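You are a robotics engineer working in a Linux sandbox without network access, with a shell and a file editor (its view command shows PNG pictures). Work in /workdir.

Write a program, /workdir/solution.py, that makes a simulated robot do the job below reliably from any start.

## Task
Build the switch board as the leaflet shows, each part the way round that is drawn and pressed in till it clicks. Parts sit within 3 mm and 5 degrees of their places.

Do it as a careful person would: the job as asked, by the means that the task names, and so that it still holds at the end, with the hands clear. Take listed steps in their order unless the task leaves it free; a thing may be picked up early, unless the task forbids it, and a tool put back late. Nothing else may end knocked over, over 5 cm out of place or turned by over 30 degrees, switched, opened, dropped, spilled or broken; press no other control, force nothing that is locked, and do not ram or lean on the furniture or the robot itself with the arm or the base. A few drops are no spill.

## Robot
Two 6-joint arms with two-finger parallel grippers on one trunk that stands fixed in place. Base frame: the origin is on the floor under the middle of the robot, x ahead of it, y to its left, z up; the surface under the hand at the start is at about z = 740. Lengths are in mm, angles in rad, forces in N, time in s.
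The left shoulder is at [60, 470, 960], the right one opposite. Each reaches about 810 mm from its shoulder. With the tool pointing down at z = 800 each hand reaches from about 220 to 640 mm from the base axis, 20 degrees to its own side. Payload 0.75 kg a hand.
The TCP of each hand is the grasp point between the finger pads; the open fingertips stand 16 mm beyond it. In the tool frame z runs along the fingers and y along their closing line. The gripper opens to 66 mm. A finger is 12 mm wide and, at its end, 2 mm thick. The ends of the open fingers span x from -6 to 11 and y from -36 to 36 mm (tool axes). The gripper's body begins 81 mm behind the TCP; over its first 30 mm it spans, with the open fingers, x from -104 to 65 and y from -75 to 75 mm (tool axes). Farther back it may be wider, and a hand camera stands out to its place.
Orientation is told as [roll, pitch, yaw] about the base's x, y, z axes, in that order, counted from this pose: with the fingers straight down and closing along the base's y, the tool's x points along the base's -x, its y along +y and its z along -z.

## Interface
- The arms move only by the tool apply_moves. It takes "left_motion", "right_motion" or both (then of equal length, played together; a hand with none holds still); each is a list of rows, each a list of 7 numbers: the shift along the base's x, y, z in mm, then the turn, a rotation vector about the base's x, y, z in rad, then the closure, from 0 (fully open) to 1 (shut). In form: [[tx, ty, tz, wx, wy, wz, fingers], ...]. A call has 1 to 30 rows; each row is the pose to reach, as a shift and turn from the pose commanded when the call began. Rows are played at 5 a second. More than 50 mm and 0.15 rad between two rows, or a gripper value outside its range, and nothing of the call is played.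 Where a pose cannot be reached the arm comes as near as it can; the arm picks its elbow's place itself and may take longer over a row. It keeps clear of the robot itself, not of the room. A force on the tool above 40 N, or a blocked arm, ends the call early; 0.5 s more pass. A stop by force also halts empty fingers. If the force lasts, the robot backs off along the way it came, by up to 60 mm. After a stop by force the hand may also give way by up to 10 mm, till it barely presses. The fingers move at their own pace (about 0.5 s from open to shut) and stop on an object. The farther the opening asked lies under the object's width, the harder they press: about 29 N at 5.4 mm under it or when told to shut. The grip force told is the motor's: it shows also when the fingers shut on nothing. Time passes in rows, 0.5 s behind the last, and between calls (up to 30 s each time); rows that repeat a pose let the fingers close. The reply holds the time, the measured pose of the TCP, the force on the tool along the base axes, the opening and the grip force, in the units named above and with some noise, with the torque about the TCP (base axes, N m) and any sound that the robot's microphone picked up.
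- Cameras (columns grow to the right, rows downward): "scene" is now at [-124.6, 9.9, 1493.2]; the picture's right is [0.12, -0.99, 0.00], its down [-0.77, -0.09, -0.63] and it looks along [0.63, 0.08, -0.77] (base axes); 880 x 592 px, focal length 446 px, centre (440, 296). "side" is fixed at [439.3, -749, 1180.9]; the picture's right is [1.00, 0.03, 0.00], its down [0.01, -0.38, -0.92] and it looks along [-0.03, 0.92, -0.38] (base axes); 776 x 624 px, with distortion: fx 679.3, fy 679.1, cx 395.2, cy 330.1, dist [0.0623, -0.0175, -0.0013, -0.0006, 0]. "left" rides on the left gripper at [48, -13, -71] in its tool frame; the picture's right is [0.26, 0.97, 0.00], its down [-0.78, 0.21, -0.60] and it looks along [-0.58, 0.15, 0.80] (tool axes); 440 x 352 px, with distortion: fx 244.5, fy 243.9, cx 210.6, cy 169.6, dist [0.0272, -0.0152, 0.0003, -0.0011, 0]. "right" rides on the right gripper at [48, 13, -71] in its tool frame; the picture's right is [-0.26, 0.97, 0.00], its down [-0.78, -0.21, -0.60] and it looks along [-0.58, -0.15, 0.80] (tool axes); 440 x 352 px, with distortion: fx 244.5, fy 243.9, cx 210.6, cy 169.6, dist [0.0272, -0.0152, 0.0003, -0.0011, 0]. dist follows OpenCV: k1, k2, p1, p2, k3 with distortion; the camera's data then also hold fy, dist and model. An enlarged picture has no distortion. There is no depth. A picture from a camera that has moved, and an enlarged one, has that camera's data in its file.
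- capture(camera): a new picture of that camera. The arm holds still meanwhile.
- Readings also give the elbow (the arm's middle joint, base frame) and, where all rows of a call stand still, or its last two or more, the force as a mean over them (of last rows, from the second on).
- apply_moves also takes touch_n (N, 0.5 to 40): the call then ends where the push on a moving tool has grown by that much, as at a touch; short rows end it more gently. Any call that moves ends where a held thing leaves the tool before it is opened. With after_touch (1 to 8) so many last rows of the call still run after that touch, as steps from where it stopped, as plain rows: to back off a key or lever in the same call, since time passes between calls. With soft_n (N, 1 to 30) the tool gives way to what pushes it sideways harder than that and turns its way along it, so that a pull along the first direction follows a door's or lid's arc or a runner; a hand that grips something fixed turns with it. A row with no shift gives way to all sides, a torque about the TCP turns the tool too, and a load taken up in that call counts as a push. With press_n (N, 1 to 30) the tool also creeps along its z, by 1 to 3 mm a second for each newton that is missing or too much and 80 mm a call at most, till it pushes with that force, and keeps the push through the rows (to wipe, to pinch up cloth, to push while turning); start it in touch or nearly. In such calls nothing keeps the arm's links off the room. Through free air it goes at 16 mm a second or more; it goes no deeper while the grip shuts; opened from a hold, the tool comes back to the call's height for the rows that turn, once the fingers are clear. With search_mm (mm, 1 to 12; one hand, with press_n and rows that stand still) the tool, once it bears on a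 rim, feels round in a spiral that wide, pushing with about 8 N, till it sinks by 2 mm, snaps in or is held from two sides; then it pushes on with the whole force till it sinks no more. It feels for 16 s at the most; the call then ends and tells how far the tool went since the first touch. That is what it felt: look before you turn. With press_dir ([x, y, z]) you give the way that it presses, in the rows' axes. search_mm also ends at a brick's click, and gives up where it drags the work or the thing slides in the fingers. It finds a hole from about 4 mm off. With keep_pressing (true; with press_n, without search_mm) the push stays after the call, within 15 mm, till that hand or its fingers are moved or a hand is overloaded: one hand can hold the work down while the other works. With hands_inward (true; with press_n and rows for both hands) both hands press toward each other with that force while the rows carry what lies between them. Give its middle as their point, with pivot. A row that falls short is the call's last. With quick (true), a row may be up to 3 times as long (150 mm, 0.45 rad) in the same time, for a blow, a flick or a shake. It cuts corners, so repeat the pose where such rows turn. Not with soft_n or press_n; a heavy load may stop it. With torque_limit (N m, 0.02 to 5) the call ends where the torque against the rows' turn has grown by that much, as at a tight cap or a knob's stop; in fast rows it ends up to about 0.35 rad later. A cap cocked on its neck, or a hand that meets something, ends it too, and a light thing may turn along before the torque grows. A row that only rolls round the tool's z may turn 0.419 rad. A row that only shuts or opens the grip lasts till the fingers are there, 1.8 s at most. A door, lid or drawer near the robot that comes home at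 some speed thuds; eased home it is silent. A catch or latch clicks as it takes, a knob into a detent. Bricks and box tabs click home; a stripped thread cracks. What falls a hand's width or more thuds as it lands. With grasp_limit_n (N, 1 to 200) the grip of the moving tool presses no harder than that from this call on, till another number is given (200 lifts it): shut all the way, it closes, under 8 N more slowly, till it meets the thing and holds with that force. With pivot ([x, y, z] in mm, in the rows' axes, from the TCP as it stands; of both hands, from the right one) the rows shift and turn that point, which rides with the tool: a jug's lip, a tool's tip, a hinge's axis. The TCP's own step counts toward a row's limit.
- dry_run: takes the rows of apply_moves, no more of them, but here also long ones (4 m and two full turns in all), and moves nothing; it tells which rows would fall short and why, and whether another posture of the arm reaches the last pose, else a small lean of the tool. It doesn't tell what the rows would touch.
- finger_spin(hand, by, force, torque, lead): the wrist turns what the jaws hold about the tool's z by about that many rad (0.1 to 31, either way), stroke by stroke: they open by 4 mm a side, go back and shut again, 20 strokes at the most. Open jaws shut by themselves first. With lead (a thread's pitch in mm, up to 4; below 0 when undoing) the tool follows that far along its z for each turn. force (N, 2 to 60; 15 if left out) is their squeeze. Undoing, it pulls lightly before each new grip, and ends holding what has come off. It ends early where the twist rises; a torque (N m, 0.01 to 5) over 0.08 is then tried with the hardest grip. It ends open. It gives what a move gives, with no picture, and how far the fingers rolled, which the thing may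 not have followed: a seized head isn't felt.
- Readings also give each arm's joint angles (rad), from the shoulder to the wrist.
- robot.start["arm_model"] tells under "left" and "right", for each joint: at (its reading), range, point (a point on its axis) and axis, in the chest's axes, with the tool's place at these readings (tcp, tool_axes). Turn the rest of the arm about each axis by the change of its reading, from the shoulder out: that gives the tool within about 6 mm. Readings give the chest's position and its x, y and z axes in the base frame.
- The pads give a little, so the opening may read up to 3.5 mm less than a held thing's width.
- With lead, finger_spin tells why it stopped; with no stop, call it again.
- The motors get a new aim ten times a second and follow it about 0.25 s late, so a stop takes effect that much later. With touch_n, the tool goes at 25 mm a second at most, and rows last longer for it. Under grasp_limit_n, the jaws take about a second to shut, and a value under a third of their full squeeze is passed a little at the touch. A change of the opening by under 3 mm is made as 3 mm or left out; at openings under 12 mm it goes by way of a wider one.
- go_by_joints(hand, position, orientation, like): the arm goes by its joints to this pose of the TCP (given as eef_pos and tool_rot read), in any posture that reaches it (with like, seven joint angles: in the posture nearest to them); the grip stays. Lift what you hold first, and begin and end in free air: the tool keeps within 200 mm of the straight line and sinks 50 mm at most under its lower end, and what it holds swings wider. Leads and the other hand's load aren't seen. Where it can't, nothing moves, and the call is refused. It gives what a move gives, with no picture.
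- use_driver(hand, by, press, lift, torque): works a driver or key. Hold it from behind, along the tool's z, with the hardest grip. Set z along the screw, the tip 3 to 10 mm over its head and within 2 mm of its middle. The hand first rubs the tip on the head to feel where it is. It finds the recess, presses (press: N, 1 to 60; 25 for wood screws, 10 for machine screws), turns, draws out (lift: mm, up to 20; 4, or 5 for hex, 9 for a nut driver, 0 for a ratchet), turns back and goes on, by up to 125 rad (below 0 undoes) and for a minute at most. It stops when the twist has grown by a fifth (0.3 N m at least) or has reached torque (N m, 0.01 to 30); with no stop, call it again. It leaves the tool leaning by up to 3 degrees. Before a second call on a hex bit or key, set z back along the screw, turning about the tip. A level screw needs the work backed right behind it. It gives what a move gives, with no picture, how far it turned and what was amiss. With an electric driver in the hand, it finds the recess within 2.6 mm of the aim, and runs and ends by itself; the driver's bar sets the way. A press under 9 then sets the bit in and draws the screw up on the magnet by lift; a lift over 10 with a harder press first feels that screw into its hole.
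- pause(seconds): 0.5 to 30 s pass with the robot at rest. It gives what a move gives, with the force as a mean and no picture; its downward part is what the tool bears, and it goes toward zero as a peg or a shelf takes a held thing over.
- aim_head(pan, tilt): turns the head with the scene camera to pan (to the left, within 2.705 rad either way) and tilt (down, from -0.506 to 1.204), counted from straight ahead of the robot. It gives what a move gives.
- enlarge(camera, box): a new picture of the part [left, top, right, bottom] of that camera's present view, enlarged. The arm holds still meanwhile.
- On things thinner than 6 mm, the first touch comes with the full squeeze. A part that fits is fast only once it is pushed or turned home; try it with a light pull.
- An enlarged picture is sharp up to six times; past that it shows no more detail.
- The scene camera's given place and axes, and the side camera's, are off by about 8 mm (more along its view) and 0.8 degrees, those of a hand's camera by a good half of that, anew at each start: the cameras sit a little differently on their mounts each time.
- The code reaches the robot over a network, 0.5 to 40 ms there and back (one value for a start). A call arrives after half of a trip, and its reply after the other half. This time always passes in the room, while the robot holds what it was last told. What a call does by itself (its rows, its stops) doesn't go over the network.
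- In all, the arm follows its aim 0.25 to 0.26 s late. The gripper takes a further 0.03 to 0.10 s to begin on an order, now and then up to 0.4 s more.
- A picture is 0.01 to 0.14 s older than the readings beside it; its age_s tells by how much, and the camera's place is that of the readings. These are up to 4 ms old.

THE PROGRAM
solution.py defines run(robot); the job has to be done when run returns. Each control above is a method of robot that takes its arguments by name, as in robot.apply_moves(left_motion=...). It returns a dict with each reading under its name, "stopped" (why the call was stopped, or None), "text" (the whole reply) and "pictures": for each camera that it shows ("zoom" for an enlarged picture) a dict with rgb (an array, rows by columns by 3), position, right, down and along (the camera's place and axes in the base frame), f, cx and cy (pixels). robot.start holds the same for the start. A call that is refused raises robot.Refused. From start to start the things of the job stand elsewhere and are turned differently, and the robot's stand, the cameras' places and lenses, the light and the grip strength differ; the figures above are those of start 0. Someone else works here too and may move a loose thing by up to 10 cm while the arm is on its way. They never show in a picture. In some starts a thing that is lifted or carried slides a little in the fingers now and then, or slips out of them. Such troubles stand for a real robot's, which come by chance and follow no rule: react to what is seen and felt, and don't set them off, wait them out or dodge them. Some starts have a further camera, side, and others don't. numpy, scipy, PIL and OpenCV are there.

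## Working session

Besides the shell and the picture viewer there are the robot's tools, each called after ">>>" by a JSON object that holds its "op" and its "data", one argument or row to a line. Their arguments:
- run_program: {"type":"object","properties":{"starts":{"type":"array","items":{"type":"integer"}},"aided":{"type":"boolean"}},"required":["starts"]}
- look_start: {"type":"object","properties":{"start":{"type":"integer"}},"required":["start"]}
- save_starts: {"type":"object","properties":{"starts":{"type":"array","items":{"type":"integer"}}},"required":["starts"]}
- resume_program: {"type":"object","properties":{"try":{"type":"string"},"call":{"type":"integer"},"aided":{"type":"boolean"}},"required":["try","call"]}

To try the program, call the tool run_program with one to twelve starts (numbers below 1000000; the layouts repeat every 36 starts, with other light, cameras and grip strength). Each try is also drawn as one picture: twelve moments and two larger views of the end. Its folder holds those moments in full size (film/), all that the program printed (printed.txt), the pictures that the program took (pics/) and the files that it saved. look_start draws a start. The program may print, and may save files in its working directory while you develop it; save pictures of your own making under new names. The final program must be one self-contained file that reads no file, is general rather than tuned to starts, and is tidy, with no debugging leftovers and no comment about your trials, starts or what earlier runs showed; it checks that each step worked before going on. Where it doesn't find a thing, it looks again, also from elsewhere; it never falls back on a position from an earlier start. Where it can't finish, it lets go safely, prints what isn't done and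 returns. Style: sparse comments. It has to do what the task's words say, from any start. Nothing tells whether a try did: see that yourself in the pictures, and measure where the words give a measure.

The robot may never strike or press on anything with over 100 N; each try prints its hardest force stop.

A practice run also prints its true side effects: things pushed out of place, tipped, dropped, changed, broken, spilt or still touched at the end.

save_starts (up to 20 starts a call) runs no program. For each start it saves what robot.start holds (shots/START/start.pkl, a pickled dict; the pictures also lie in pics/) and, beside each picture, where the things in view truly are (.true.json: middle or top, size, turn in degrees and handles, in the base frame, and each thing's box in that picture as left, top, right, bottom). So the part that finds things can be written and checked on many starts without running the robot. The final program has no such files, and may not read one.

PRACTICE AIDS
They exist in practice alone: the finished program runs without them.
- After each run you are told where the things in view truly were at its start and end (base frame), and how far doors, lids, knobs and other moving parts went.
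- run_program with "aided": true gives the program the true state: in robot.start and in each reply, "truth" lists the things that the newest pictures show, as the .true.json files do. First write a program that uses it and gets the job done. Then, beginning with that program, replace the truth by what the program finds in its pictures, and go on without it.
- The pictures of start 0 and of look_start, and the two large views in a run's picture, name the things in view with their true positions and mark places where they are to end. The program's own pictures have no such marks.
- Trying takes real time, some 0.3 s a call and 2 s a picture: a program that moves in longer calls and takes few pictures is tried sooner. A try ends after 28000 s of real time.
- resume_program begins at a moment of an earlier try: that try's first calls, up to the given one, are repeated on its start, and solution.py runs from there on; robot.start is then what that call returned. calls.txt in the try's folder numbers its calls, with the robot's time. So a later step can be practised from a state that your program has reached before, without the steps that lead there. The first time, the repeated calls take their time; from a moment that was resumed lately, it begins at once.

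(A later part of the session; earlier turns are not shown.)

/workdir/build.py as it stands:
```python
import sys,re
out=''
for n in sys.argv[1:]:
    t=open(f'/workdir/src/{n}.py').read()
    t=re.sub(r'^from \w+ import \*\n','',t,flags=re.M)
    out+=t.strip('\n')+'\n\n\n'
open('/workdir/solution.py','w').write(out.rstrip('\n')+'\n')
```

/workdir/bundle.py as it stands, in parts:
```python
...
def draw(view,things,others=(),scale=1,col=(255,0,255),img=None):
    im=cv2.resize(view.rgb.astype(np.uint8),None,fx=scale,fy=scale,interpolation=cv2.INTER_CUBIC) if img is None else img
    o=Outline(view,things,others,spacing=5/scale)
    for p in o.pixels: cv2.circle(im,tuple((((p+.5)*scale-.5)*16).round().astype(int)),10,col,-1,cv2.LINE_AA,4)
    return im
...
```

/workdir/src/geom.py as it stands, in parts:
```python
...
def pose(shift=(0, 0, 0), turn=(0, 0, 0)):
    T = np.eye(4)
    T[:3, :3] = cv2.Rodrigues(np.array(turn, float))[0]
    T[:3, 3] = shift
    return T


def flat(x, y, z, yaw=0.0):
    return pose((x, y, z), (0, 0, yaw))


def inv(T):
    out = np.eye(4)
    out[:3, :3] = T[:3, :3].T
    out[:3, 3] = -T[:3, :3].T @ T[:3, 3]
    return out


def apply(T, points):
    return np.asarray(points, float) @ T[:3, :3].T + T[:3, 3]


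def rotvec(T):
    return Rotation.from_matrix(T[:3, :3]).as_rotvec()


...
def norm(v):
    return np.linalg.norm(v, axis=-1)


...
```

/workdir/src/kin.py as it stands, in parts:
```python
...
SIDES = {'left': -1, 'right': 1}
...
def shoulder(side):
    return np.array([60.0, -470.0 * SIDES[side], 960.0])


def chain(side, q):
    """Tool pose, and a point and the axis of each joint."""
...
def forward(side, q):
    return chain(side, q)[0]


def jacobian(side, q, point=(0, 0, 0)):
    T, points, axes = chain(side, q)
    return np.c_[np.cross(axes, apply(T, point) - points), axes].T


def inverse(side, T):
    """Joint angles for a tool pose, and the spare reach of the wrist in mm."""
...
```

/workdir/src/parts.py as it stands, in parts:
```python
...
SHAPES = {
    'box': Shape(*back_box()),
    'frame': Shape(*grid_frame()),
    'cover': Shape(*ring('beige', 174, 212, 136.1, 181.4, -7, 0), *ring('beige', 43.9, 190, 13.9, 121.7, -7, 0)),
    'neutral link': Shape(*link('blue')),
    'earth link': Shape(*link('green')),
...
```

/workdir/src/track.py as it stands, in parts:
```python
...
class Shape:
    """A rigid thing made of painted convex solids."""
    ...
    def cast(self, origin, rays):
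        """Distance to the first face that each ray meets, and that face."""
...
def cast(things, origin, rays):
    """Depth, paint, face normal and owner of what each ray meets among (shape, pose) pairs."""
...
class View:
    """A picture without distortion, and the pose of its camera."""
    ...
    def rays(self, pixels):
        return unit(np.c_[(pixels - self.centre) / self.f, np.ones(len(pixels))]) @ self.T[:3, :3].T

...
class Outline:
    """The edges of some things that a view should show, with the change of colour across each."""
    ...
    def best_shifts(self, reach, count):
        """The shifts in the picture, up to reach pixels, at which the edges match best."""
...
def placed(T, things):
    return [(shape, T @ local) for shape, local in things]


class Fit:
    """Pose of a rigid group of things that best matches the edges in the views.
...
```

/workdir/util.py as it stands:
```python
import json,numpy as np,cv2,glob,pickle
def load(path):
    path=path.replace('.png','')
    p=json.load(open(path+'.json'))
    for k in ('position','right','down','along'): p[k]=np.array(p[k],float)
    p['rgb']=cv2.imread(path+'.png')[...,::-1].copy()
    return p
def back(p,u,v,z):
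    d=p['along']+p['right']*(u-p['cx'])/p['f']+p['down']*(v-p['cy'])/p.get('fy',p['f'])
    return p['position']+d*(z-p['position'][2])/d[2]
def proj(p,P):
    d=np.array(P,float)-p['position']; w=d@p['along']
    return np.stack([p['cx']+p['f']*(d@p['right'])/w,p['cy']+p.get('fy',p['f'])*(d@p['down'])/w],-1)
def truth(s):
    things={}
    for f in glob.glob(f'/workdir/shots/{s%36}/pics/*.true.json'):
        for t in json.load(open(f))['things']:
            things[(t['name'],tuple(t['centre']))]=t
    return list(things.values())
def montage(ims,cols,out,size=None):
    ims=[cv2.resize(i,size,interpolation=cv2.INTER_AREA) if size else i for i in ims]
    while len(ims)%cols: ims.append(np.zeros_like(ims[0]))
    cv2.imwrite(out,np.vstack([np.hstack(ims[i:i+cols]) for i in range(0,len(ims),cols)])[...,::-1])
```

View /workdir/tmp/a.png

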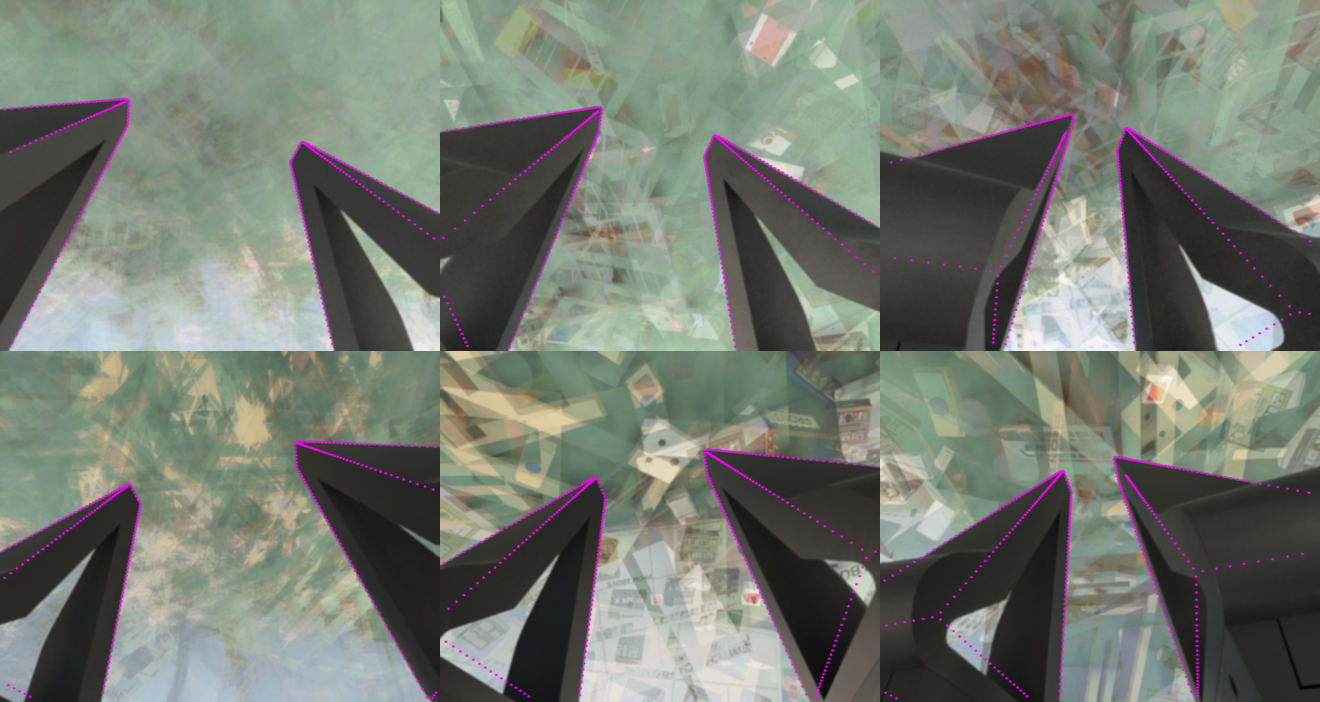

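```bash
cd /workdir
cat >> src/parts.py <<'E'

TIP = np.array([3.4, 0.0, 16.2])


def finger(side, length):
    """A finger of the shut gripper, in tool axes."""
    return 'black', np.array([TIP + (x, side * y, -d) for d in (0, length)
                              for x in (5.05 + 0.199 * d, -5.05 - 0.35 * d) for y in (0.098 * d, 1.42 + 0.454 * d)])


FINGERS = {side: Shape(finger(side, 70)) for side in (-1, 1)}


def fingers(tool, opening):
    return [(shape, tool @ pose(side * opening / 2 * Y)) for side, shape in FINGERS.items()]
E
cat > an4.py <<'E'
from bundle import *
from kin import *
import time
P,Ts,_,_=pickle.load(open('tmp/meas2.pkl','rb'))
NM={'light switch':'switch','three-pin outlet':'outlet','fan regulator':'regulator','neon indicator':'neon'}
names=[NM.get(t['name'],t['name']) for t in truth(0) if t['name']!='grid frame']+['knob','fuse carrier','box','frame','cover']
pickle.dump(list(zip(names,Ts)),open('tmp/world0.pkl','wb'))
world=[(SHAPES[n],T) for n,T in zip(names,Ts)]
MT={'0left':[-1.805,-.644,4.265,.408,.082,.293],'0right':[-1.418,2.268,.722,.095,.022,.231],'1left':[.325,2.145,-.828,-.733,-.337,-.285],'1right':[-2.153,-.546,-.91,-.089,-.168,-.226]}
def hide(view,tool,o):
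    u,v=np.meshgrid(np.arange(0,view.size[0],4)+1.5,np.arange(0,view.size[1],4)+1.5)
    own=cast(fingers(tool,o),view.T[:3,3],view.rays(np.c_[u.ravel(),v.ravel()]))[3].reshape(u.shape)>=0
    view.hidden=cv2.dilate(cv2.resize(own.astype(np.uint8),None,fx=4,fy=4,interpolation=0),np.ones((9,9)))[:view.size[1],:view.size[0]]
def precise(s,r):
    q=np.delete(r[s+'_joint angles'],2); q0=q.copy()
    T,pts,ax=chain(s,q); J=jacobian(s,q); Je=np.zeros((3,6)); Je[:,:2]=np.cross(ax[:2],pts[2]-pts[:2]).T
    R=np.eye(4); R[:3,:3]=Rotation.from_euler('xyz',r[s+'_tool_rot']).as_matrix()@np.diag([-1,1,-1])
    A=np.vstack([np.eye(6)/.0007,J[:3]/.15,J[3:]/.0007]); b=np.r_[np.zeros(6),(r[s+'_eef_pos']-T[:3,3])/.15,rotvec(R@inv(T))/.0007]
    return q+np.linalg.lstsq(A,b)[0]
out={};ims=[]
for ri,run in enumerate(('007_start0','007_start36')):
  log=pickle.load(open(f'runs/{run}/log.pkl','rb'))
  for s in SIDES:
    L=[l for l in log if l['side']==s and 'pic' in l]; m=MT[f'{ri}{s}']
    M0=np.mean([inv(forward(s,precise(s,l['r'])))@View(l['pic']).told for l in L],0); M0=pose(M0[:3,3],rotvec(M0)); M=M0@pose(m[:3],np.radians(m[3:])); R=[]
    for l in L:
        t0=time.time()
        v=View(l['pic']); tool=v.told@inv(M0); v.T=tool@M; hide(v,tool,l['r'][s+'_opening'])
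        piv=pose(tool[:3,3]); G=placed(inv(piv),world); o=Outline(v,world,spacing=6); fits=[]
        if len(o.points)>30:
          for sh in o.best_shifts(35,4):
            st=v.T@pose(turn=np.array([-sh[1],sh[0],0])/v.f*.85)@inv(v.T)@piv
            fits.append(Fit([v],G,piv,[10]*3+[.08]*3,start=st,reaches=(12,7,4,2)))
        if not fits: continue
        f=max(fits,key=lambda f:f.score); C=piv@inv(f.T); v.T=C@v.T; true=C@tool
        R.append(dict(q=inverse(s,tool)[0],tool=tool,true=true,score=f.score,cov=f.cov,cmd=l['cmd'],r=l['r']))
        if ri==0 and s=='left':
            if len(R)<28: print(f'{f.score:.2f} {f.count} {time.time()-t0:.1f}s',R[-1]['q'],(true-tool)[:3,3].round(1),np.degrees(rotvec(C)).round(1))
            if len(ims)<12: ims.append(draw(v,world))
    out[ri,s]=R; print(np.array([r['score'] for r in R]))
pickle.dump(out,open('tmp/err.pkl','wb')); montage(ims,4,'tmp/a.png')
E
python3 an4.py
```

```text
0.67 442 0.2s [ 0.14  0.22  1.94 -0.31  0.83  1.91] [-1.  -2.8  0.9] [-1.1 -2.7  1.4]
0.57 1048 0.3s [ 0.62  0.22  2.05 -0.54  0.54  2.43] [-4.1 -7.3  1.6] [-2.9 -1.   0.9]
0.57 687 0.2s [0.61 0.28 1.84 0.04 0.84 1.79] [-0.8 -4.3  0.9] [-1.5 -1.4  2.2]
0.51 1366 0.4s [ 0.85  0.2   2.04 -0.84  0.79  0.36] [-5.8 -9.2 -0.1] [-3.  -0.7  0.5]
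0.54 1576 0.4s [ 0.87  0.2   2.07 -0.83  0.8   0.38] [-5.9 -9.  -0.4] [-3.  -0.6  0.5]
0.46 1120 0.3s [ 0.85  0.17  2.03 -0.86  0.77  0.34] [-5.9 -9.1  0.3] [-3.  -0.6  0.4]
0.58 875 0.2s [-0.27 -0.11  2.45  0.83  0.65 -0.36] [-3.1  5.3 -1.1] [0.8 0.3 3. ]
0.50 1033 0.3s [ 0.67  0.47  1.53 -0.    0.7  -1.01] [-2.4 -6.4  3.3] [-1.8 -1.5  2.1]
0.50 552 0.3s [ 0.11  0.39  1.82  0.9   0.6  -2.58] [-1.8  3.9  1.4] [ 0.4 -0.3  3.1]
0.67 747 0.2s [0.11 0.42 1.56 0.02 0.93 0.79] [-0.4 -0.7  1.2] [-0.5 -2.   2.2]
0.69 910 0.2s [0.12 0.45 1.57 0.04 0.95 0.82] [ 0.2 -0.9  1. ] [-0.3 -2.   2.3]
0.67 664 0.2s [0.1  0.43 1.53 0.   0.92 0.78] [-0.3 -0.8  2. ] [-0.6 -2.1  2.1]
0.68 850 0.2s [ 0.15  0.48  1.49 -0.01  1.18  2.38] [-0.  -1.1 -0.4] [-0.1 -2.3  2.3]
0.53 1197 0.3s [0.61 0.01 2.25 0.23 0.39 1.26] [-1.5 -2.6  3.1] [-1.9 -1.   2.1]
0.70 813 0.2s [ 0.16  0.51  1.4  -0.07  1.04 -1.19] [-0.4 -2.4  1. ] [-0.3 -2.5  2.2]
0.54 1265 0.3s [0.63 0.23 2.02 0.31 0.61 1.04] [-0.4 -2.8  1.4] [-1.1 -1.1  2.5]
0.55 1127 0.3s [0.65 0.23 2.04 0.33 0.62 1.07] [-0.3 -3.   0.9] [-1.  -1.1  2.6]
0.51 1425 0.3s [0.63 0.2  2.01 0.3  0.59 1.02] [-0.6 -2.8  2.1] [-1.2 -1.   2.5]
0.48 1494 0.4s [ 0.61  0.27  1.86 -0.22  0.92 -1.31] [-1.6 -6.3  0.2] [-1.7 -2.2  1.8]
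0.59 669 0.2s [0.16 0.03 2.18 0.36 0.74 0.7 ] [-0.2  1.4  0.6] [-0.3 -1.3  2.6]
0.52 1151 0.3s [ 0.51  0.2   1.91 -0.2   0.75  0.01] [-1.8 -5.   2.6] [-1.8 -1.7  1.7]
0.51 1443 0.4s [ 0.5   0.09  2.2   0.59  0.64 -0.93] [ 0.2 -0.9  0.1] [ 0.1 -1.   2.9]
0.53 1393 0.4s [ 0.51  0.1   2.23  0.62  0.66 -0.91] [-0.3 -1.1  0. ] [ 0.2 -1.1  3. ]
0.49 1468 0.4s [ 0.49  0.06  2.2   0.58  0.63 -0.95] [ 0.4 -0.8  0.3] [-0.2 -0.9  2.9]
0.61 1266 0.4s [ 0.54  0.54  1.46 -0.36  0.97  2.38] [-1.6 -5.4  1.5] [-2.2 -2.1  1.3]
0.54 928 0.2s [ 0.37  0.09  2.12  0.01  0.95 -0.17] [ 0.3 -1.8 -0.8] [-0.7 -2.1  2.1]
0.52 1129 0.3s [ 0.32  0.6   1.28 -0.02  1.    2.44] [-1.  -2.6  2.1] [-1.3 -2.2  2.1]
[0.67 0.57 0.57 0.51 0.54 0.46 0.58 0.5  0.5  0.67 0.69 0.67 0.68 0.53 0.7  0.54 0.55 0.51 0.48 0.59 0.52 0.51 0.53 0.49 0.61 0.54 0.52 0.55 0.57 0.56 0.51 0.66 0.59 0.57 0.57 0.57 0.57 0.64 0.53
 0.52 0.56 0.53 0.52 0.52 0.51 0.51 0.52 0.52 0.38 0.5  0.6  0.58 0.58 0.58]
[0.82 0.55 0.66 0.49 0.51 0.49 0.59 0.62 0.56 0.55 0.56 0.54 0.74 0.51 0.48 0.7  0.72 0.71 0.69 0.51 0.65 0.68 0.67 0.7  0.56 0.52 0.62 0.66 0.65 0.68 0.69 0.81 0.55 0.53 0.56 0.54]
[0.73 0.61 0.64 0.59 0.59 0.58 0.68 0.54 0.54 0.71 0.73 0.71 0.76 0.62 0.73 0.63 0.63 0.6  0.54 0.64 0.63 0.57 0.59 0.56 0.67 0.62 0.57 0.66 0.68 0.67 0.56 0.76 0.67 0.61 0.64 0.64 0.65 0.7  0.59
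 0.61 0.62 0.61 0.59 0.59 0.54 0.62 0.63 0.61 0.44 0.55 0.66 0.66 0.65 0.67]
[0.91 0.7  0.76 0.64 0.65 0.62 0.72 0.74 0.66 0.63 0.65 0.61 0.83 0.66 0.59 0.8  0.81 0.81 0.77 0.65 0.76 0.79 0.78 0.82 0.7  0.69 0.78 0.79 0.76 0.83 0.79 0.89 0.6  0.69 0.68 0.68]
```

View /workdir/tmp/a.png

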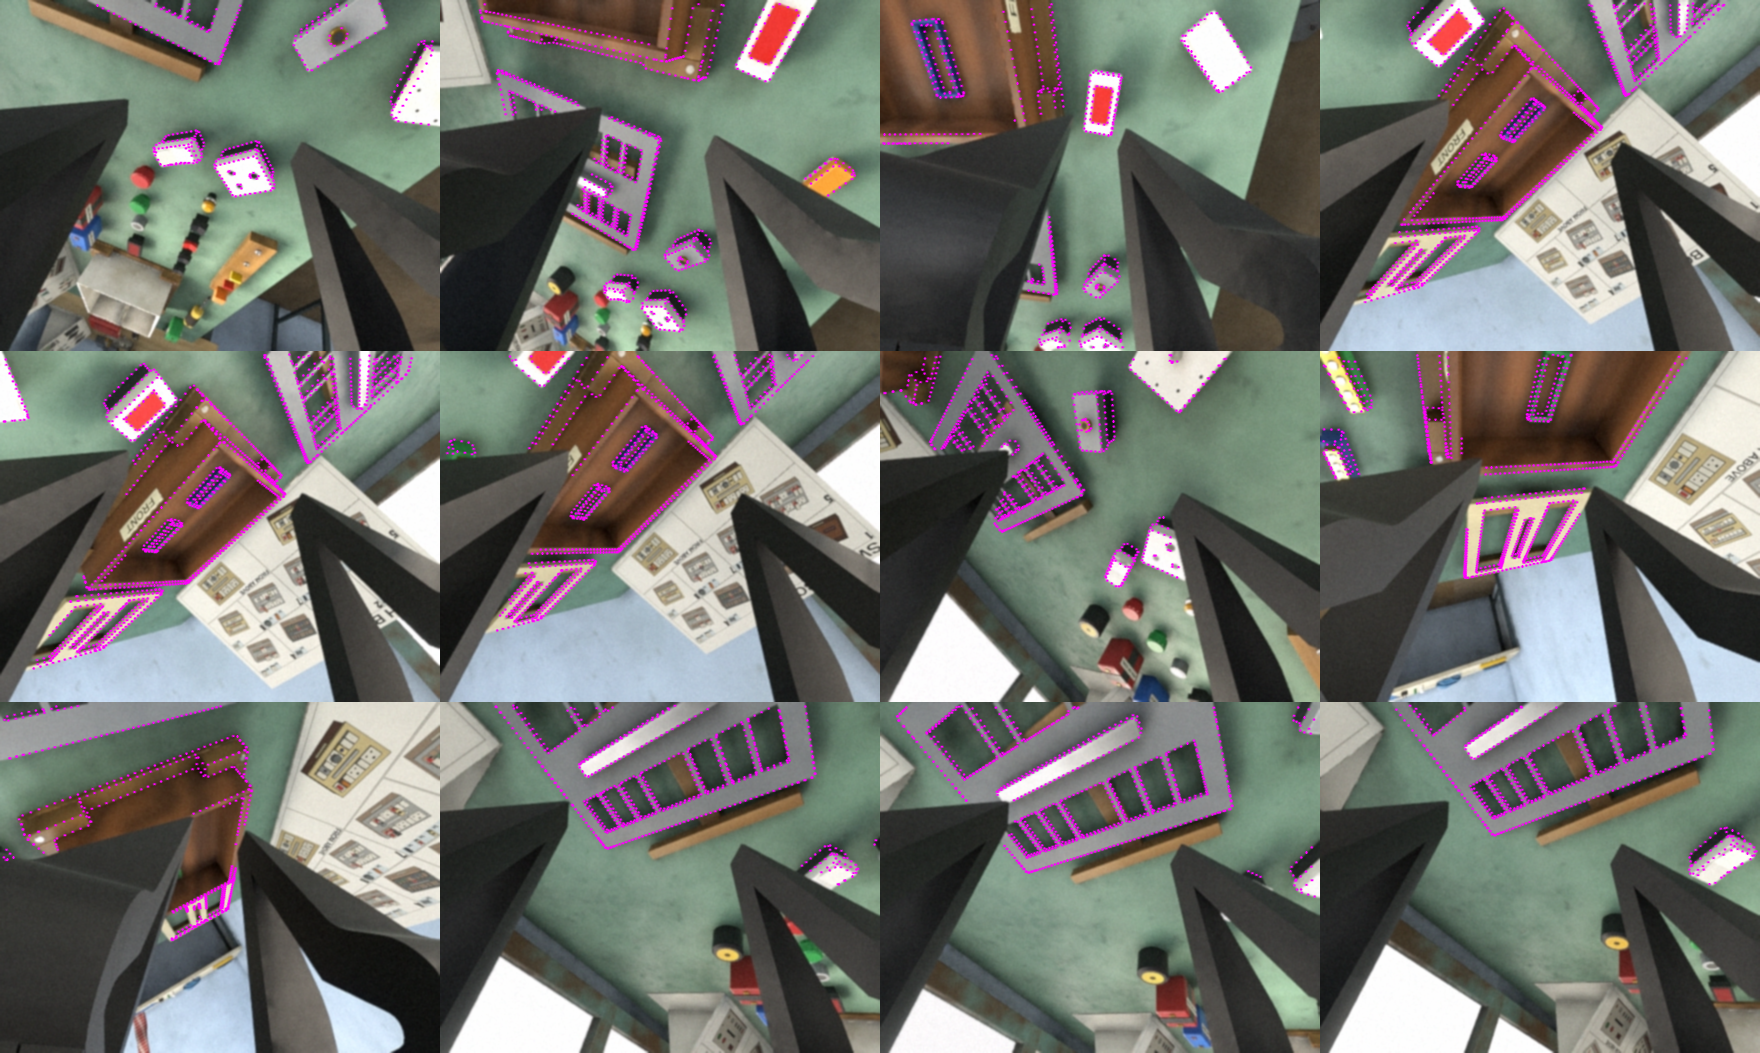

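```bash
cd /workdir; cat > an5.py <<'E'
from bundle import *
from kin import *
out=pickle.load(open('tmp/err.pkl','rb'))
def grav(s,q):
    T,pts,ax=chain(s,q); tau=np.zeros(6)
    for m,c,n in ((0.8,(pts[1]*.3+pts[2]*.7),2),(0.75,(pts[2]*.45+pts[3]*.55),3),(0.8,apply(T,(-8,0,-110)),6)):
        tau[:n]+=(np.cross(c-pts[:n],-Z*m*9.81/1000)*ax[:n]).sum(1)
    return tau
def feats(s,q,use):
    T=forward(s,q); J=jacobian(s,q); R=T[:3,:3]; tau=grav(s,q)
    tool=np.kron(np.eye(2),R); base=np.eye(6); base[:3,3:]=np.cross(np.eye(3),T[:3,3]-[500,100,750]).T
    F={'off':J*.03,'tool':tool*([1.5]*3+[.006]*3),'base':base*([1]*3+[.003]*3),'grav':J*tau*[0,.003,.005,.02,.02,.02],'lash':J*np.tanh(tau/.05)*.004,'gain':J*(q-[.4,.4,1.6,0,.8,0])*.01,'sin':J*np.sin(2*q)*.003,'cos':J*np.cos(2*q)*.003}
    return np.hstack([F[u] for u in use])
W=np.array([1/.3]*3+[1/.002]*3)
for use in (['off'],['off','tool','base'],['off','tool','base','grav'],['off','tool','base','grav','lash'],['off','tool','base','grav','lash','gain'],['off','tool','base','grav','lash','gain','sin','cos']):
  print(use)
  for (ri,s),R in out.items():
    A=np.array([feats(s,r['q'],use)*W[:,None] for r in R]); b=np.array([np.r_[(r['true']-r['tool'])[:3,3],rotvec(r['true']@inv(r['tool']))]*W for r in R])
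    w=np.ones(len(R))
    for it in range(5):
        A2=(A*w[:,None,None]).reshape(-1,A.shape[2]); x=np.linalg.solve(A2.T@A2+np.eye(A.shape[2]),A2.T@(b*w[:,None]).ravel()); e=b-A@x; w=1/np.sqrt(1+(e**2).mean(1)/4)
    e=e/W*[1,1,1,57.3,57.3,57.3]; print('  ',ri,s,np.median(np.abs(e),0)*1.48,np.abs(e).max(0),(x[:6]*.03*57.3))
    if len(use)==5: print('        ',x[6:12],x[12:18],x[18:24],x[24:])
E
python3 an5.py
```

```text
['off']
   0 left [0.84 2.98 1.05 0.25 0.18 0.12] [2.76 5.82 2.17 0.42 0.52 0.4 ] [ 0.53 -0.94  1.4  -0.3  -2.54  2.87]
   0 right [0.49 0.55 0.4  0.29 0.12 0.08] [1.77 2.04 1.32 0.41 0.24 0.23] [-0.76 -0.22  0.35  2.15  0.01 -3.58]
   1 left [0.9  2.93 1.16 0.22 0.22 0.12] [2.89 5.73 2.23 0.38 0.77 0.42] [ 0.45 -1.    1.48 -0.25 -2.6   2.7 ]
   1 right [0.58 0.44 0.22 0.3  0.11 0.05] [1.89 1.71 0.9  0.51 0.33 0.31] [-0.79 -0.15  0.27  2.05 -0.01 -3.59]
['off', 'tool', 'base']
   0 left [0.25 0.25 0.31 0.08 0.1  0.05] [0.65 5.4  1.62 0.35 0.62 0.12] [ 0.5  -0.12  0.14 -0.4  -2.33  2.43]
   0 right [0.13 0.21 0.24 0.06 0.07 0.03] [0.51 0.77 0.77 0.17 0.13 0.08] [-0.68  0.17 -0.2   2.06  0.2  -3.3 ]
   1 left [0.24 0.27 0.33 0.06 0.08 0.04] [0.76 5.23 1.52 0.21 0.66 0.17] [ 0.44 -0.12  0.12 -0.36 -2.32  2.3 ]
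   1 right [0.2  0.13 0.17 0.03 0.04 0.02] [0.46 0.64 0.46 0.16 0.18 0.08] [-0.7   0.19 -0.2   1.98  0.22 -3.24]
['off', 'tool', 'base', 'grav']
   0 left [0.26 0.25 0.29 0.06 0.09 0.05] [0.65 5.4  1.46 0.36 0.62 0.13] [ 0.49  0.05  0.13 -0.38 -2.33  2.41]
   0 right [0.16 0.23 0.23 0.07 0.06 0.03] [0.52 0.77 0.74 0.18 0.12 0.08] [-0.68  0.15 -0.44  2.05  0.17 -3.3 ]
   1 left [0.25 0.28 0.34 0.07 0.06 0.04] [0.79 5.27 1.5  0.2  0.64 0.17] [ 0.44 -0.06  0.09 -0.36 -2.31  2.3 ]
   1 right [0.18 0.16 0.13 0.03 0.05 0.02] [0.52 0.68 0.44 0.17 0.2  0.08] [-0.7   0.12 -0.34  1.98  0.2  -3.24]
['off', 'tool', 'base', 'grav', 'lash']
   0 left [0.25 0.25 0.29 0.07 0.09 0.05] [0.64 5.4  1.47 0.35 0.62 0.13] [ 0.49  0.05  0.13 -0.38 -2.33  2.41]
         [-0.26  0.13  0.29 -0.11  0.57 -0.28] [-5.09  2.38  0.44 -0.19  0.31  2.48] [ 0.   -0.07 -0.06  0.04  0.13  0.03] [ 0.    0.    0.01  0.06 -0.06  0.06]
   0 right [0.18 0.21 0.22 0.06 0.06 0.03] [0.52 0.76 0.73 0.18 0.12 0.08] [-0.67  0.15 -0.44  2.05  0.17 -3.3 ]
         [-0.29 -0.09 -0.73 -0.13  0.63 -0.38] [-0.6  -0.94  0.05  1.07 -0.51  0.18] [ 0.   -0.04  0.32 -0.17 -0.01  0.  ] [ 0.    0.01 -0.03  0.09 -0.06  0.02]
   1 left [0.25 0.27 0.34 0.06 0.06 0.04] [0.8  5.27 1.51 0.2  0.64 0.17] [ 0.44 -0.06  0.09 -0.36 -2.31  2.3 ]
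         [-0.22  0.07  0.15  0.17  0.58 -0.27] [-5.08  2.43  0.07 -0.34 -0.02  2.41] [ 0.   -0.02  0.01  0.12 -0.03  0.05] [ 0.   -0.    0.01  0.05  0.04  0.11]
   1 right [0.18 0.16 0.14 0.03 0.04 0.02] [0.51 0.67 0.44 0.16 0.2  0.08] [-0.7   0.13 -0.34  1.98  0.2  -3.23]
         [-0.29  0.14 -0.71 -0.28  0.62 -0.38] [-0.23 -0.83 -0.01  0.9  -0.9   0.67] [ 0.   -0.01  0.21 -0.05  0.03  0.02] [ 0.    0.01 -0.03  0.01 -0.09  0.17]
['off', 'tool', 'base', 'grav', 'lash', 'gain']
   0 left [0.25 0.25 0.29 0.07 0.09 0.05] [0.68 5.39 1.39 0.35 0.6  0.16] [ 0.48  0.17  0.23 -0.38 -2.33  2.41]
   0 right [0.11 0.21 0.24 0.07 0.06 0.02] [0.5  0.89 0.72 0.18 0.12 0.07] [-0.7  -0.03 -0.35  2.06  0.18 -3.31]
   1 left [0.24 0.26 0.33 0.06 0.07 0.04] [0.86 5.21 1.43 0.19 0.63 0.2 ] [ 0.43 -0.11  0.34 -0.35 -2.33  2.29]
   1 right [0.19 0.12 0.12 0.03 0.04 0.03] [0.46 0.63 0.41 0.17 0.19 0.07] [-0.71  0.   -0.41  1.98  0.21 -3.24]
['off', 'tool', 'base', 'grav', 'lash', 'gain', 'sin', 'cos']
   0 left [0.28 0.23 0.27 0.06 0.09 0.05] [0.77 5.41 1.31 0.35 0.59 0.17] [ 0.49  0.18  0.21 -0.36 -2.36  2.41]
   0 right [0.13 0.2  0.23 0.07 0.06 0.03] [0.51 0.72 0.7  0.17 0.12 0.07] [-0.78 -0.27 -0.21  2.06  0.13 -3.31]
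   1 left [0.23 0.26 0.31 0.06 0.05 0.05] [0.92 5.26 1.34 0.18 0.63 0.2 ] [ 0.42  0.1   0.2  -0.36 -2.32  2.29]
   1 right [0.17 0.12 0.15 0.03 0.04 0.03] [0.41 0.62 0.42 0.17 0.17 0.07] [-0.66  0.02 -0.43  1.96  0.21 -3.23]
```

```bash
cd /workdir; cat >> util.py <<'E'
def scatter(x,y,title,size=(330,240),c=None):
    im=np.full((size[1],size[0],3),255,np.uint8); x=np.array(x,float);y=np.array(y,float)
    for i,(a,b) in enumerate(zip((x-x.min())/(np.ptp(x)+1e-9),(y-y.min())/(np.ptp(y)+1e-9))): cv2.circle(im,(int(10+a*(size[0]-20)),int(size[1]-10-b*(size[1]-40))),2,(0,0,255) if c is None or c[i] else (255,0,0),-1)
    cv2.putText(im,f'{title} x {x.min():.2f}..{x.max():.2f} y {y.min():.1f}..{y.max():.1f}',(3,14),0,.42,(0,0,0),1,cv2.LINE_AA); im[:,-1]=0; im[-1]=0
    return im
E
cat > an6.py <<'E'
from bundle import *
from kin import *
from util import scatter
out=pickle.load(open('tmp/err.pkl','rb')); ims=[]
for s in SIDES:
    R=out[1,s]; q=np.array([r['q'] for r in R]); dq=np.array([inverse(s,r['true']@pose((.4,0,-.3 if s=='left' else 1),(0,-.0036,0)))[0] for r in R])-q
    for j in range(6): ims.append(scatter(q[:,j],dq[:,j]*1000,f'{s} dq{j}'))
for s,off in (('left',[0,1,0]),('right',[0,-1,0])):
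    R=out[1,s]; q=np.array([r['q'] for r in R]); dq=np.array([inverse(s,pose(off)@r['cmd'])[0] for r in R])-q
    for j in range(6): ims.append(scatter(np.arange(len(q)) if j!=1 else q[:,1],dq[:,j]*1000,f'{s} cmd-q{j}'))
montage(ims,6,'tmp/a.png')
E
python3 an6.py
```

```text
(no output)
```

View /workdir/tmp/a.png

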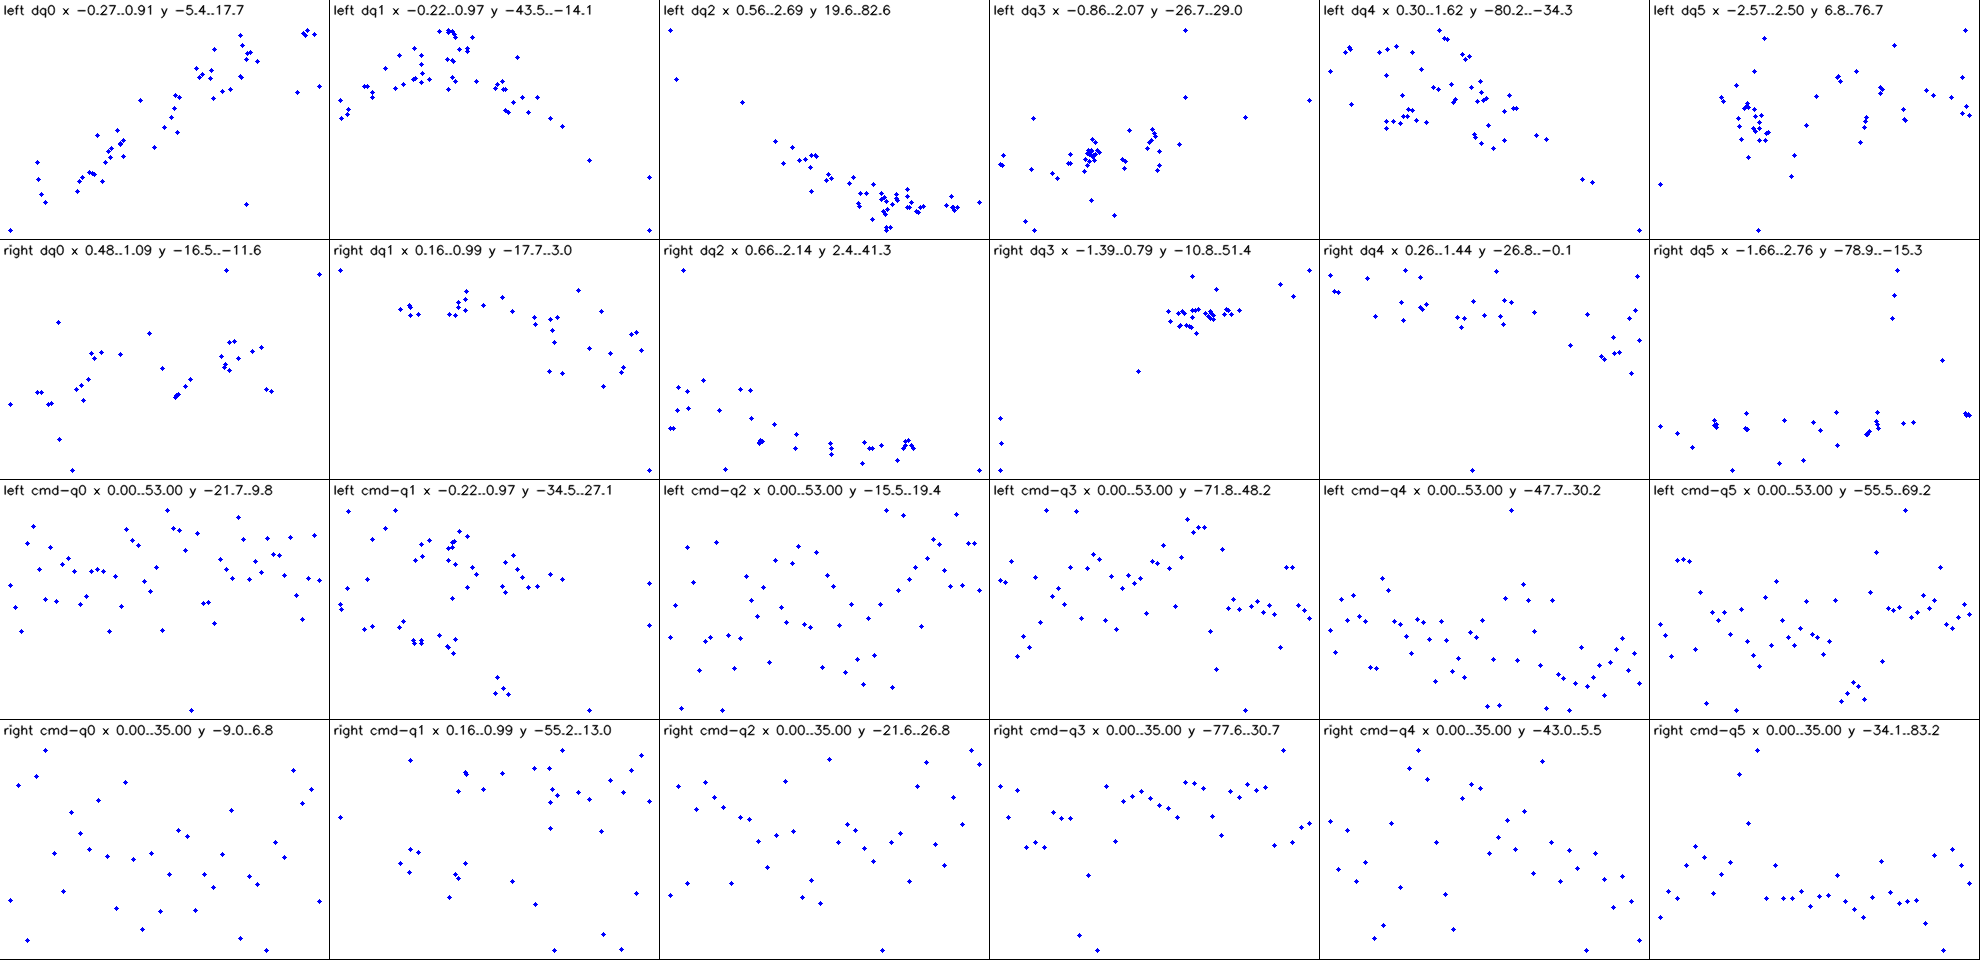

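```bash
cd /workdir
cat > src/x2.py <<'E'
from kin import *
import pickle
DOWN=pose(turn=np.pi*Y)
def run(robot):
    r=robot.start; log=[]; s='left'
    cmd={s:pose(np.array(r[s+'_eef_pos'])+[0,0,2])@DOWN for s in SIDES}
    def go(T,tag,grip=1,hold=0,**kw):
        q0=inverse(s,cmd[s])[0]; q1=inverse(s,T)[0]
        n=int(max(norm((T-cmd[s])[:3,3])/30,norm(rotvec(T@inv(cmd[s])))/0.09))+1
        while True:
            Ts=[forward(s,q0+(q1-q0)*(i+1)/n) for i in range(n)]
            if all(norm(rotvec(a@inv(b)))<0.14 and norm((a-b)[:3,3])<45 for a,b in zip(Ts,[cmd[s]]+Ts)): break
            n+=2
        Ts+=[Ts[-1]]*hold
        rows=[[*(t-cmd[s])[:3,3],*rotvec(t@inv(cmd[s])),grip] for t in Ts]
        r=robot.apply_moves(**{s+'_motion':rows},**kw); cmd[s]=Ts[-1]
        if r['stopped'] or kw: print(tag,[l for l in r['text'].split('\n') if not l.startswith(('right','chest','head','left joints'))])
        r.pop('truth',None); log.append(dict(tag=tag,cmd=cmd[s],r=r)); return r
    def at(P,tilt):
        d=np.array(P)-shoulder(s); az=np.arctan2(d[1],d[0]); return flat(*P,az)@pose(turn=-tilt*Y)@DOWN
    for k,T in enumerate((at((520,220,870),0),at((640,30,870),.8))):
        go(T,'go',hold=3); q=inverse(s,T)[0]
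        for j,st in enumerate((.004,.012,.005,.012,.006,.012)):
            for m in (3,4,4,3,2,1,0,-1,-2,-2,-1,0,1,2,3,0):
                go(forward(s,q+np.eye(6)[j]*st*m),('play',k,j,m))
    for k,(P,tilt) in enumerate((((555,200,800),0),((600,90,800),.65))):
        go(at((P[0],P[1],880),tilt),'go'); go(at(P,tilt),'go',hold=2)
        for z in list(range(790,735,-4))+list(range(742,800,8)):
            r=go(at((P[0],P[1],z),tilt),('push',k,z))
            if r['stopped']: break
        go(at((P[0],P[1],778),tilt),('pre',k))
        go(cmd[s],('press10',k),hold=9,press_n=10,press_dir=[0,0,-1])
        go(cmd[s],('after',k),hold=2)
        go(cmd[s],('press24',k),hold=14,press_n=24,press_dir=[0,0,-1])
        go(cmd[s],('after',k),hold=2)
        for i in range(4): go(pose(10*Z)@cmd[s],('up',k))
        go(pose(-50*Z)@cmd[s],('touch',k),touch_n=4)
        for i in range(4): go(pose(10*Z)@cmd[s],('up',k))
        r=go(pose(70*Z)@cmd[s],('up',k)); cmd[s]=forward(s,np.delete(r[s+'_joint angles'],2))
    pickle.dump(log,open('log.pkl','wb'))
E
python3 build.py geom track parts kin x2
```

```text
(no output)
```

>>> {"op": "run_program", "data": {
  "starts": [0],
  "aided": true
}}

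```text
start 0: the program ran to its end; ended at 220 s after 272 calls; force stops 0; side effects: none; picture: runs/008_start0/film.png
truly, at the start (base frame, mm): neutral link middle [389.0, 20.0, 751.0], turned -92.0 degrees; earth link middle [412.0, 95.0, 751.0], turned -82.0 degrees; grid frame middle [589.0, 385.0, 758.0], turned 176.0 degrees; three-pin outlet middle [436.0, 563.0, 754.0], turned 136.0 degrees; three-pin outlet middle [349.0, -67.0, 754.0], turned 42.0 degrees; fan regulator middle [351.0, 433.0, 759.0], turned 107.0 degrees; light switch middle [507.0, 570.0, 756.0], turned 126.0 degrees; light switch middle [344.0, 191.0, 756.0], turned 39.0 degrees; light switch middle [343.0, 4.0, 756.0], turned -168.0 degrees; light switch middle [448.0, -13.0, 756.0], turned -108.0 degrees; light switch middle [381.0, -232.0, 756.0], turned 132.0 degrees; light switch middle [372.0, -182.0, 756.0], turned -92.0 degrees; fuse base middle [363.0, 83.0, 754.0], turned -177.0 degrees; neon indicator middle [420.0, 221.0, 754.0], turned -11.0 degrees; bell push middle [454.0, -89.0, 756.0], turned 132.0 degrees; aerial outlet middle [430.0, 427.0, 757.0], turned -34.0 degrees
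truly, at the end (base frame, mm): neutral link middle [389.0, 20.0, 751.0], turned -92.0 degrees; earth link middle [412.0, 95.0, 751.0], turned -82.0 degrees; grid frame middle [589.0, 385.0, 758.0], turned 176.0 degrees; three-pin outlet middle [436.0, 563.0, 754.0], turned 136.0 degrees; three-pin outlet middle [349.0, -67.0, 754.0], turned 42.0 degrees; fan regulator middle [351.0, 433.0, 759.0], turned 107.0 degrees; light switch middle [507.0, 570.0, 756.0], turned 126.0 degrees; light switch middle [344.0, 191.0, 756.0], turned 39.0 degrees; light switch middle [343.0, 4.0, 756.0], turned -168.0 degrees; light switch middle [448.0, -13.0, 756.0], turned -108.0 degrees; light switch middle [381.0, -232.0, 756.0], turned 132.0 degrees; light switch middle [372.0, -182.0, 756.0], turned -92.0 degrees; fuse base middle [363.0, 83.0, 754.0], turned -177.0 degrees; neon indicator middle [420.0, 221.0, 754.0], turned -11.0 degrees; bell push middle [454.0, -89.0, 756.0], turned 132.0 degrees; aerial outlet middle [430.0, 427.0, 757.0], turned -34.0 degrees
6, 202.0, 772.7]', 'left_tool_rot: [-0.007, 0.005, -0.497]', 'left_contact_force: [-4.6, 2.8, 14.6]', 'left_mean force: [3.75, -1.2, 12.56]', 'left_torque: [0.28, 0.55, -0.03]', 'left_opening: 0.0', 'left_grip_force: 23.0', 'left_joint angles: [0.494, 0.981, 0.0, 0.946, 0.007, 1.22, -0.007]', 'left_elbow: [309.1, 336.1, 1076.9]']
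('press24', 0) ['time_s: 174.1', 'left_eef_pos: [558.2, 200.4, 765.7]', 'left_tool_rot: [-0.007, -0.014, -0.497]', 'left_contact_force: [-20.1, 13.2, 27.6]', 'left_mean force: [-12.97, 8.19, 24.5]', 'left_torque: [0.12, 0.28, 0.0]', 'left_opening: 0.0', 'left_grip_force: 22.7', 'left_joint angles: [0.494, 0.993, 0.0, 0.948, 0.007, 1.187, -0.007]', 'left_elbow: [310.0, 335.1, 1074.1]']
('touch', 0) ['time_s: 179.2', 'left_eef_pos: [556.3, 201.6, 766.4]', 'left_tool_rot: [-0.007, -0.004, -0.496]', 'left_contact_force: [11.9, -6.1, -0.5]', 'left_torque: [0.13, 0.42, 0.02]', 'left_opening: 0.0', 'left_grip_force: 21.9', 'left_joint angles: [0.492, 0.993, 0.0, 0.948, 0.007, 1.199, -0.007]', 'left_elbow: [310.1, 336.0, 1074.0]', "stopped in row 1 (left hand): the force on the tool changed by as much as was asked; the commanded pose now lies on the row's line, as far along as the tool got"]
('press10', 1) ['time_s: 205.9', 'left_eef_pos: [601.9, 88.4, 762.4]', 'left_tool_rot: [-0.002, -0.686, -0.611]', 'left_contact_force: [-12.8, 9.4, 8.7]', 'left_mean force: [-3.55, 2.42, 4.93]', 'left_torque: [0.22, 0.35, 0.02]', 'left_opening: 0.0', 'left_grip_force: 22.5', 'left_joint angles: [0.613, 0.983, 0.0, 1.152, 0.002, 0.323, 0.0]', 'left_elbow: [291.0, 307.0, 1077.1]']
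('press24', 1) ['time_s: 210.5', 'left_eef_pos: [618.7, 76.6, 761.5]', 'left_tool_rot: [0.0, -0.779, -0.613]', 'left_contact_force: [-12.3, 9.0, 25.5]', 'left_mean force: [-14.81, 10.89, 21.34]', 'left_torque: [0.14, 0.21, 0.02]', 'left_opening: 0.0', 'left_grip_force: 22.4', 'left_joint angles: [0.613, 1.035, 0.0, 1.091, 0.0, 0.239, 0.0]', 'left_elbow: [295.8, 304.0, 1061.8]']
('touch', 1) ['time_s: 215.6', 'left_eef_pos: [609.8, 82.8, 762.1]', 'left_tool_rot: [0.005, -0.726, -0.616]', 'left_contact_force: [-2.3, 1.1, 0.4]', 'left_torque: [-0.09, -0.04, -0.01]', 'left_opening: 0.0', 'left_grip_force: 22.7', 'left_joint angles: [0.614, 1.007, 0.0, 1.122, -0.016, 0.288, 0.014]', 'left_elbow: [292.9, 305.0, 1070.0]', "stopped in row 1 (left hand): the force on the tool changed by as much as was asked; the commanded pose now lies on the row's line, as far along as the tool got"]
```

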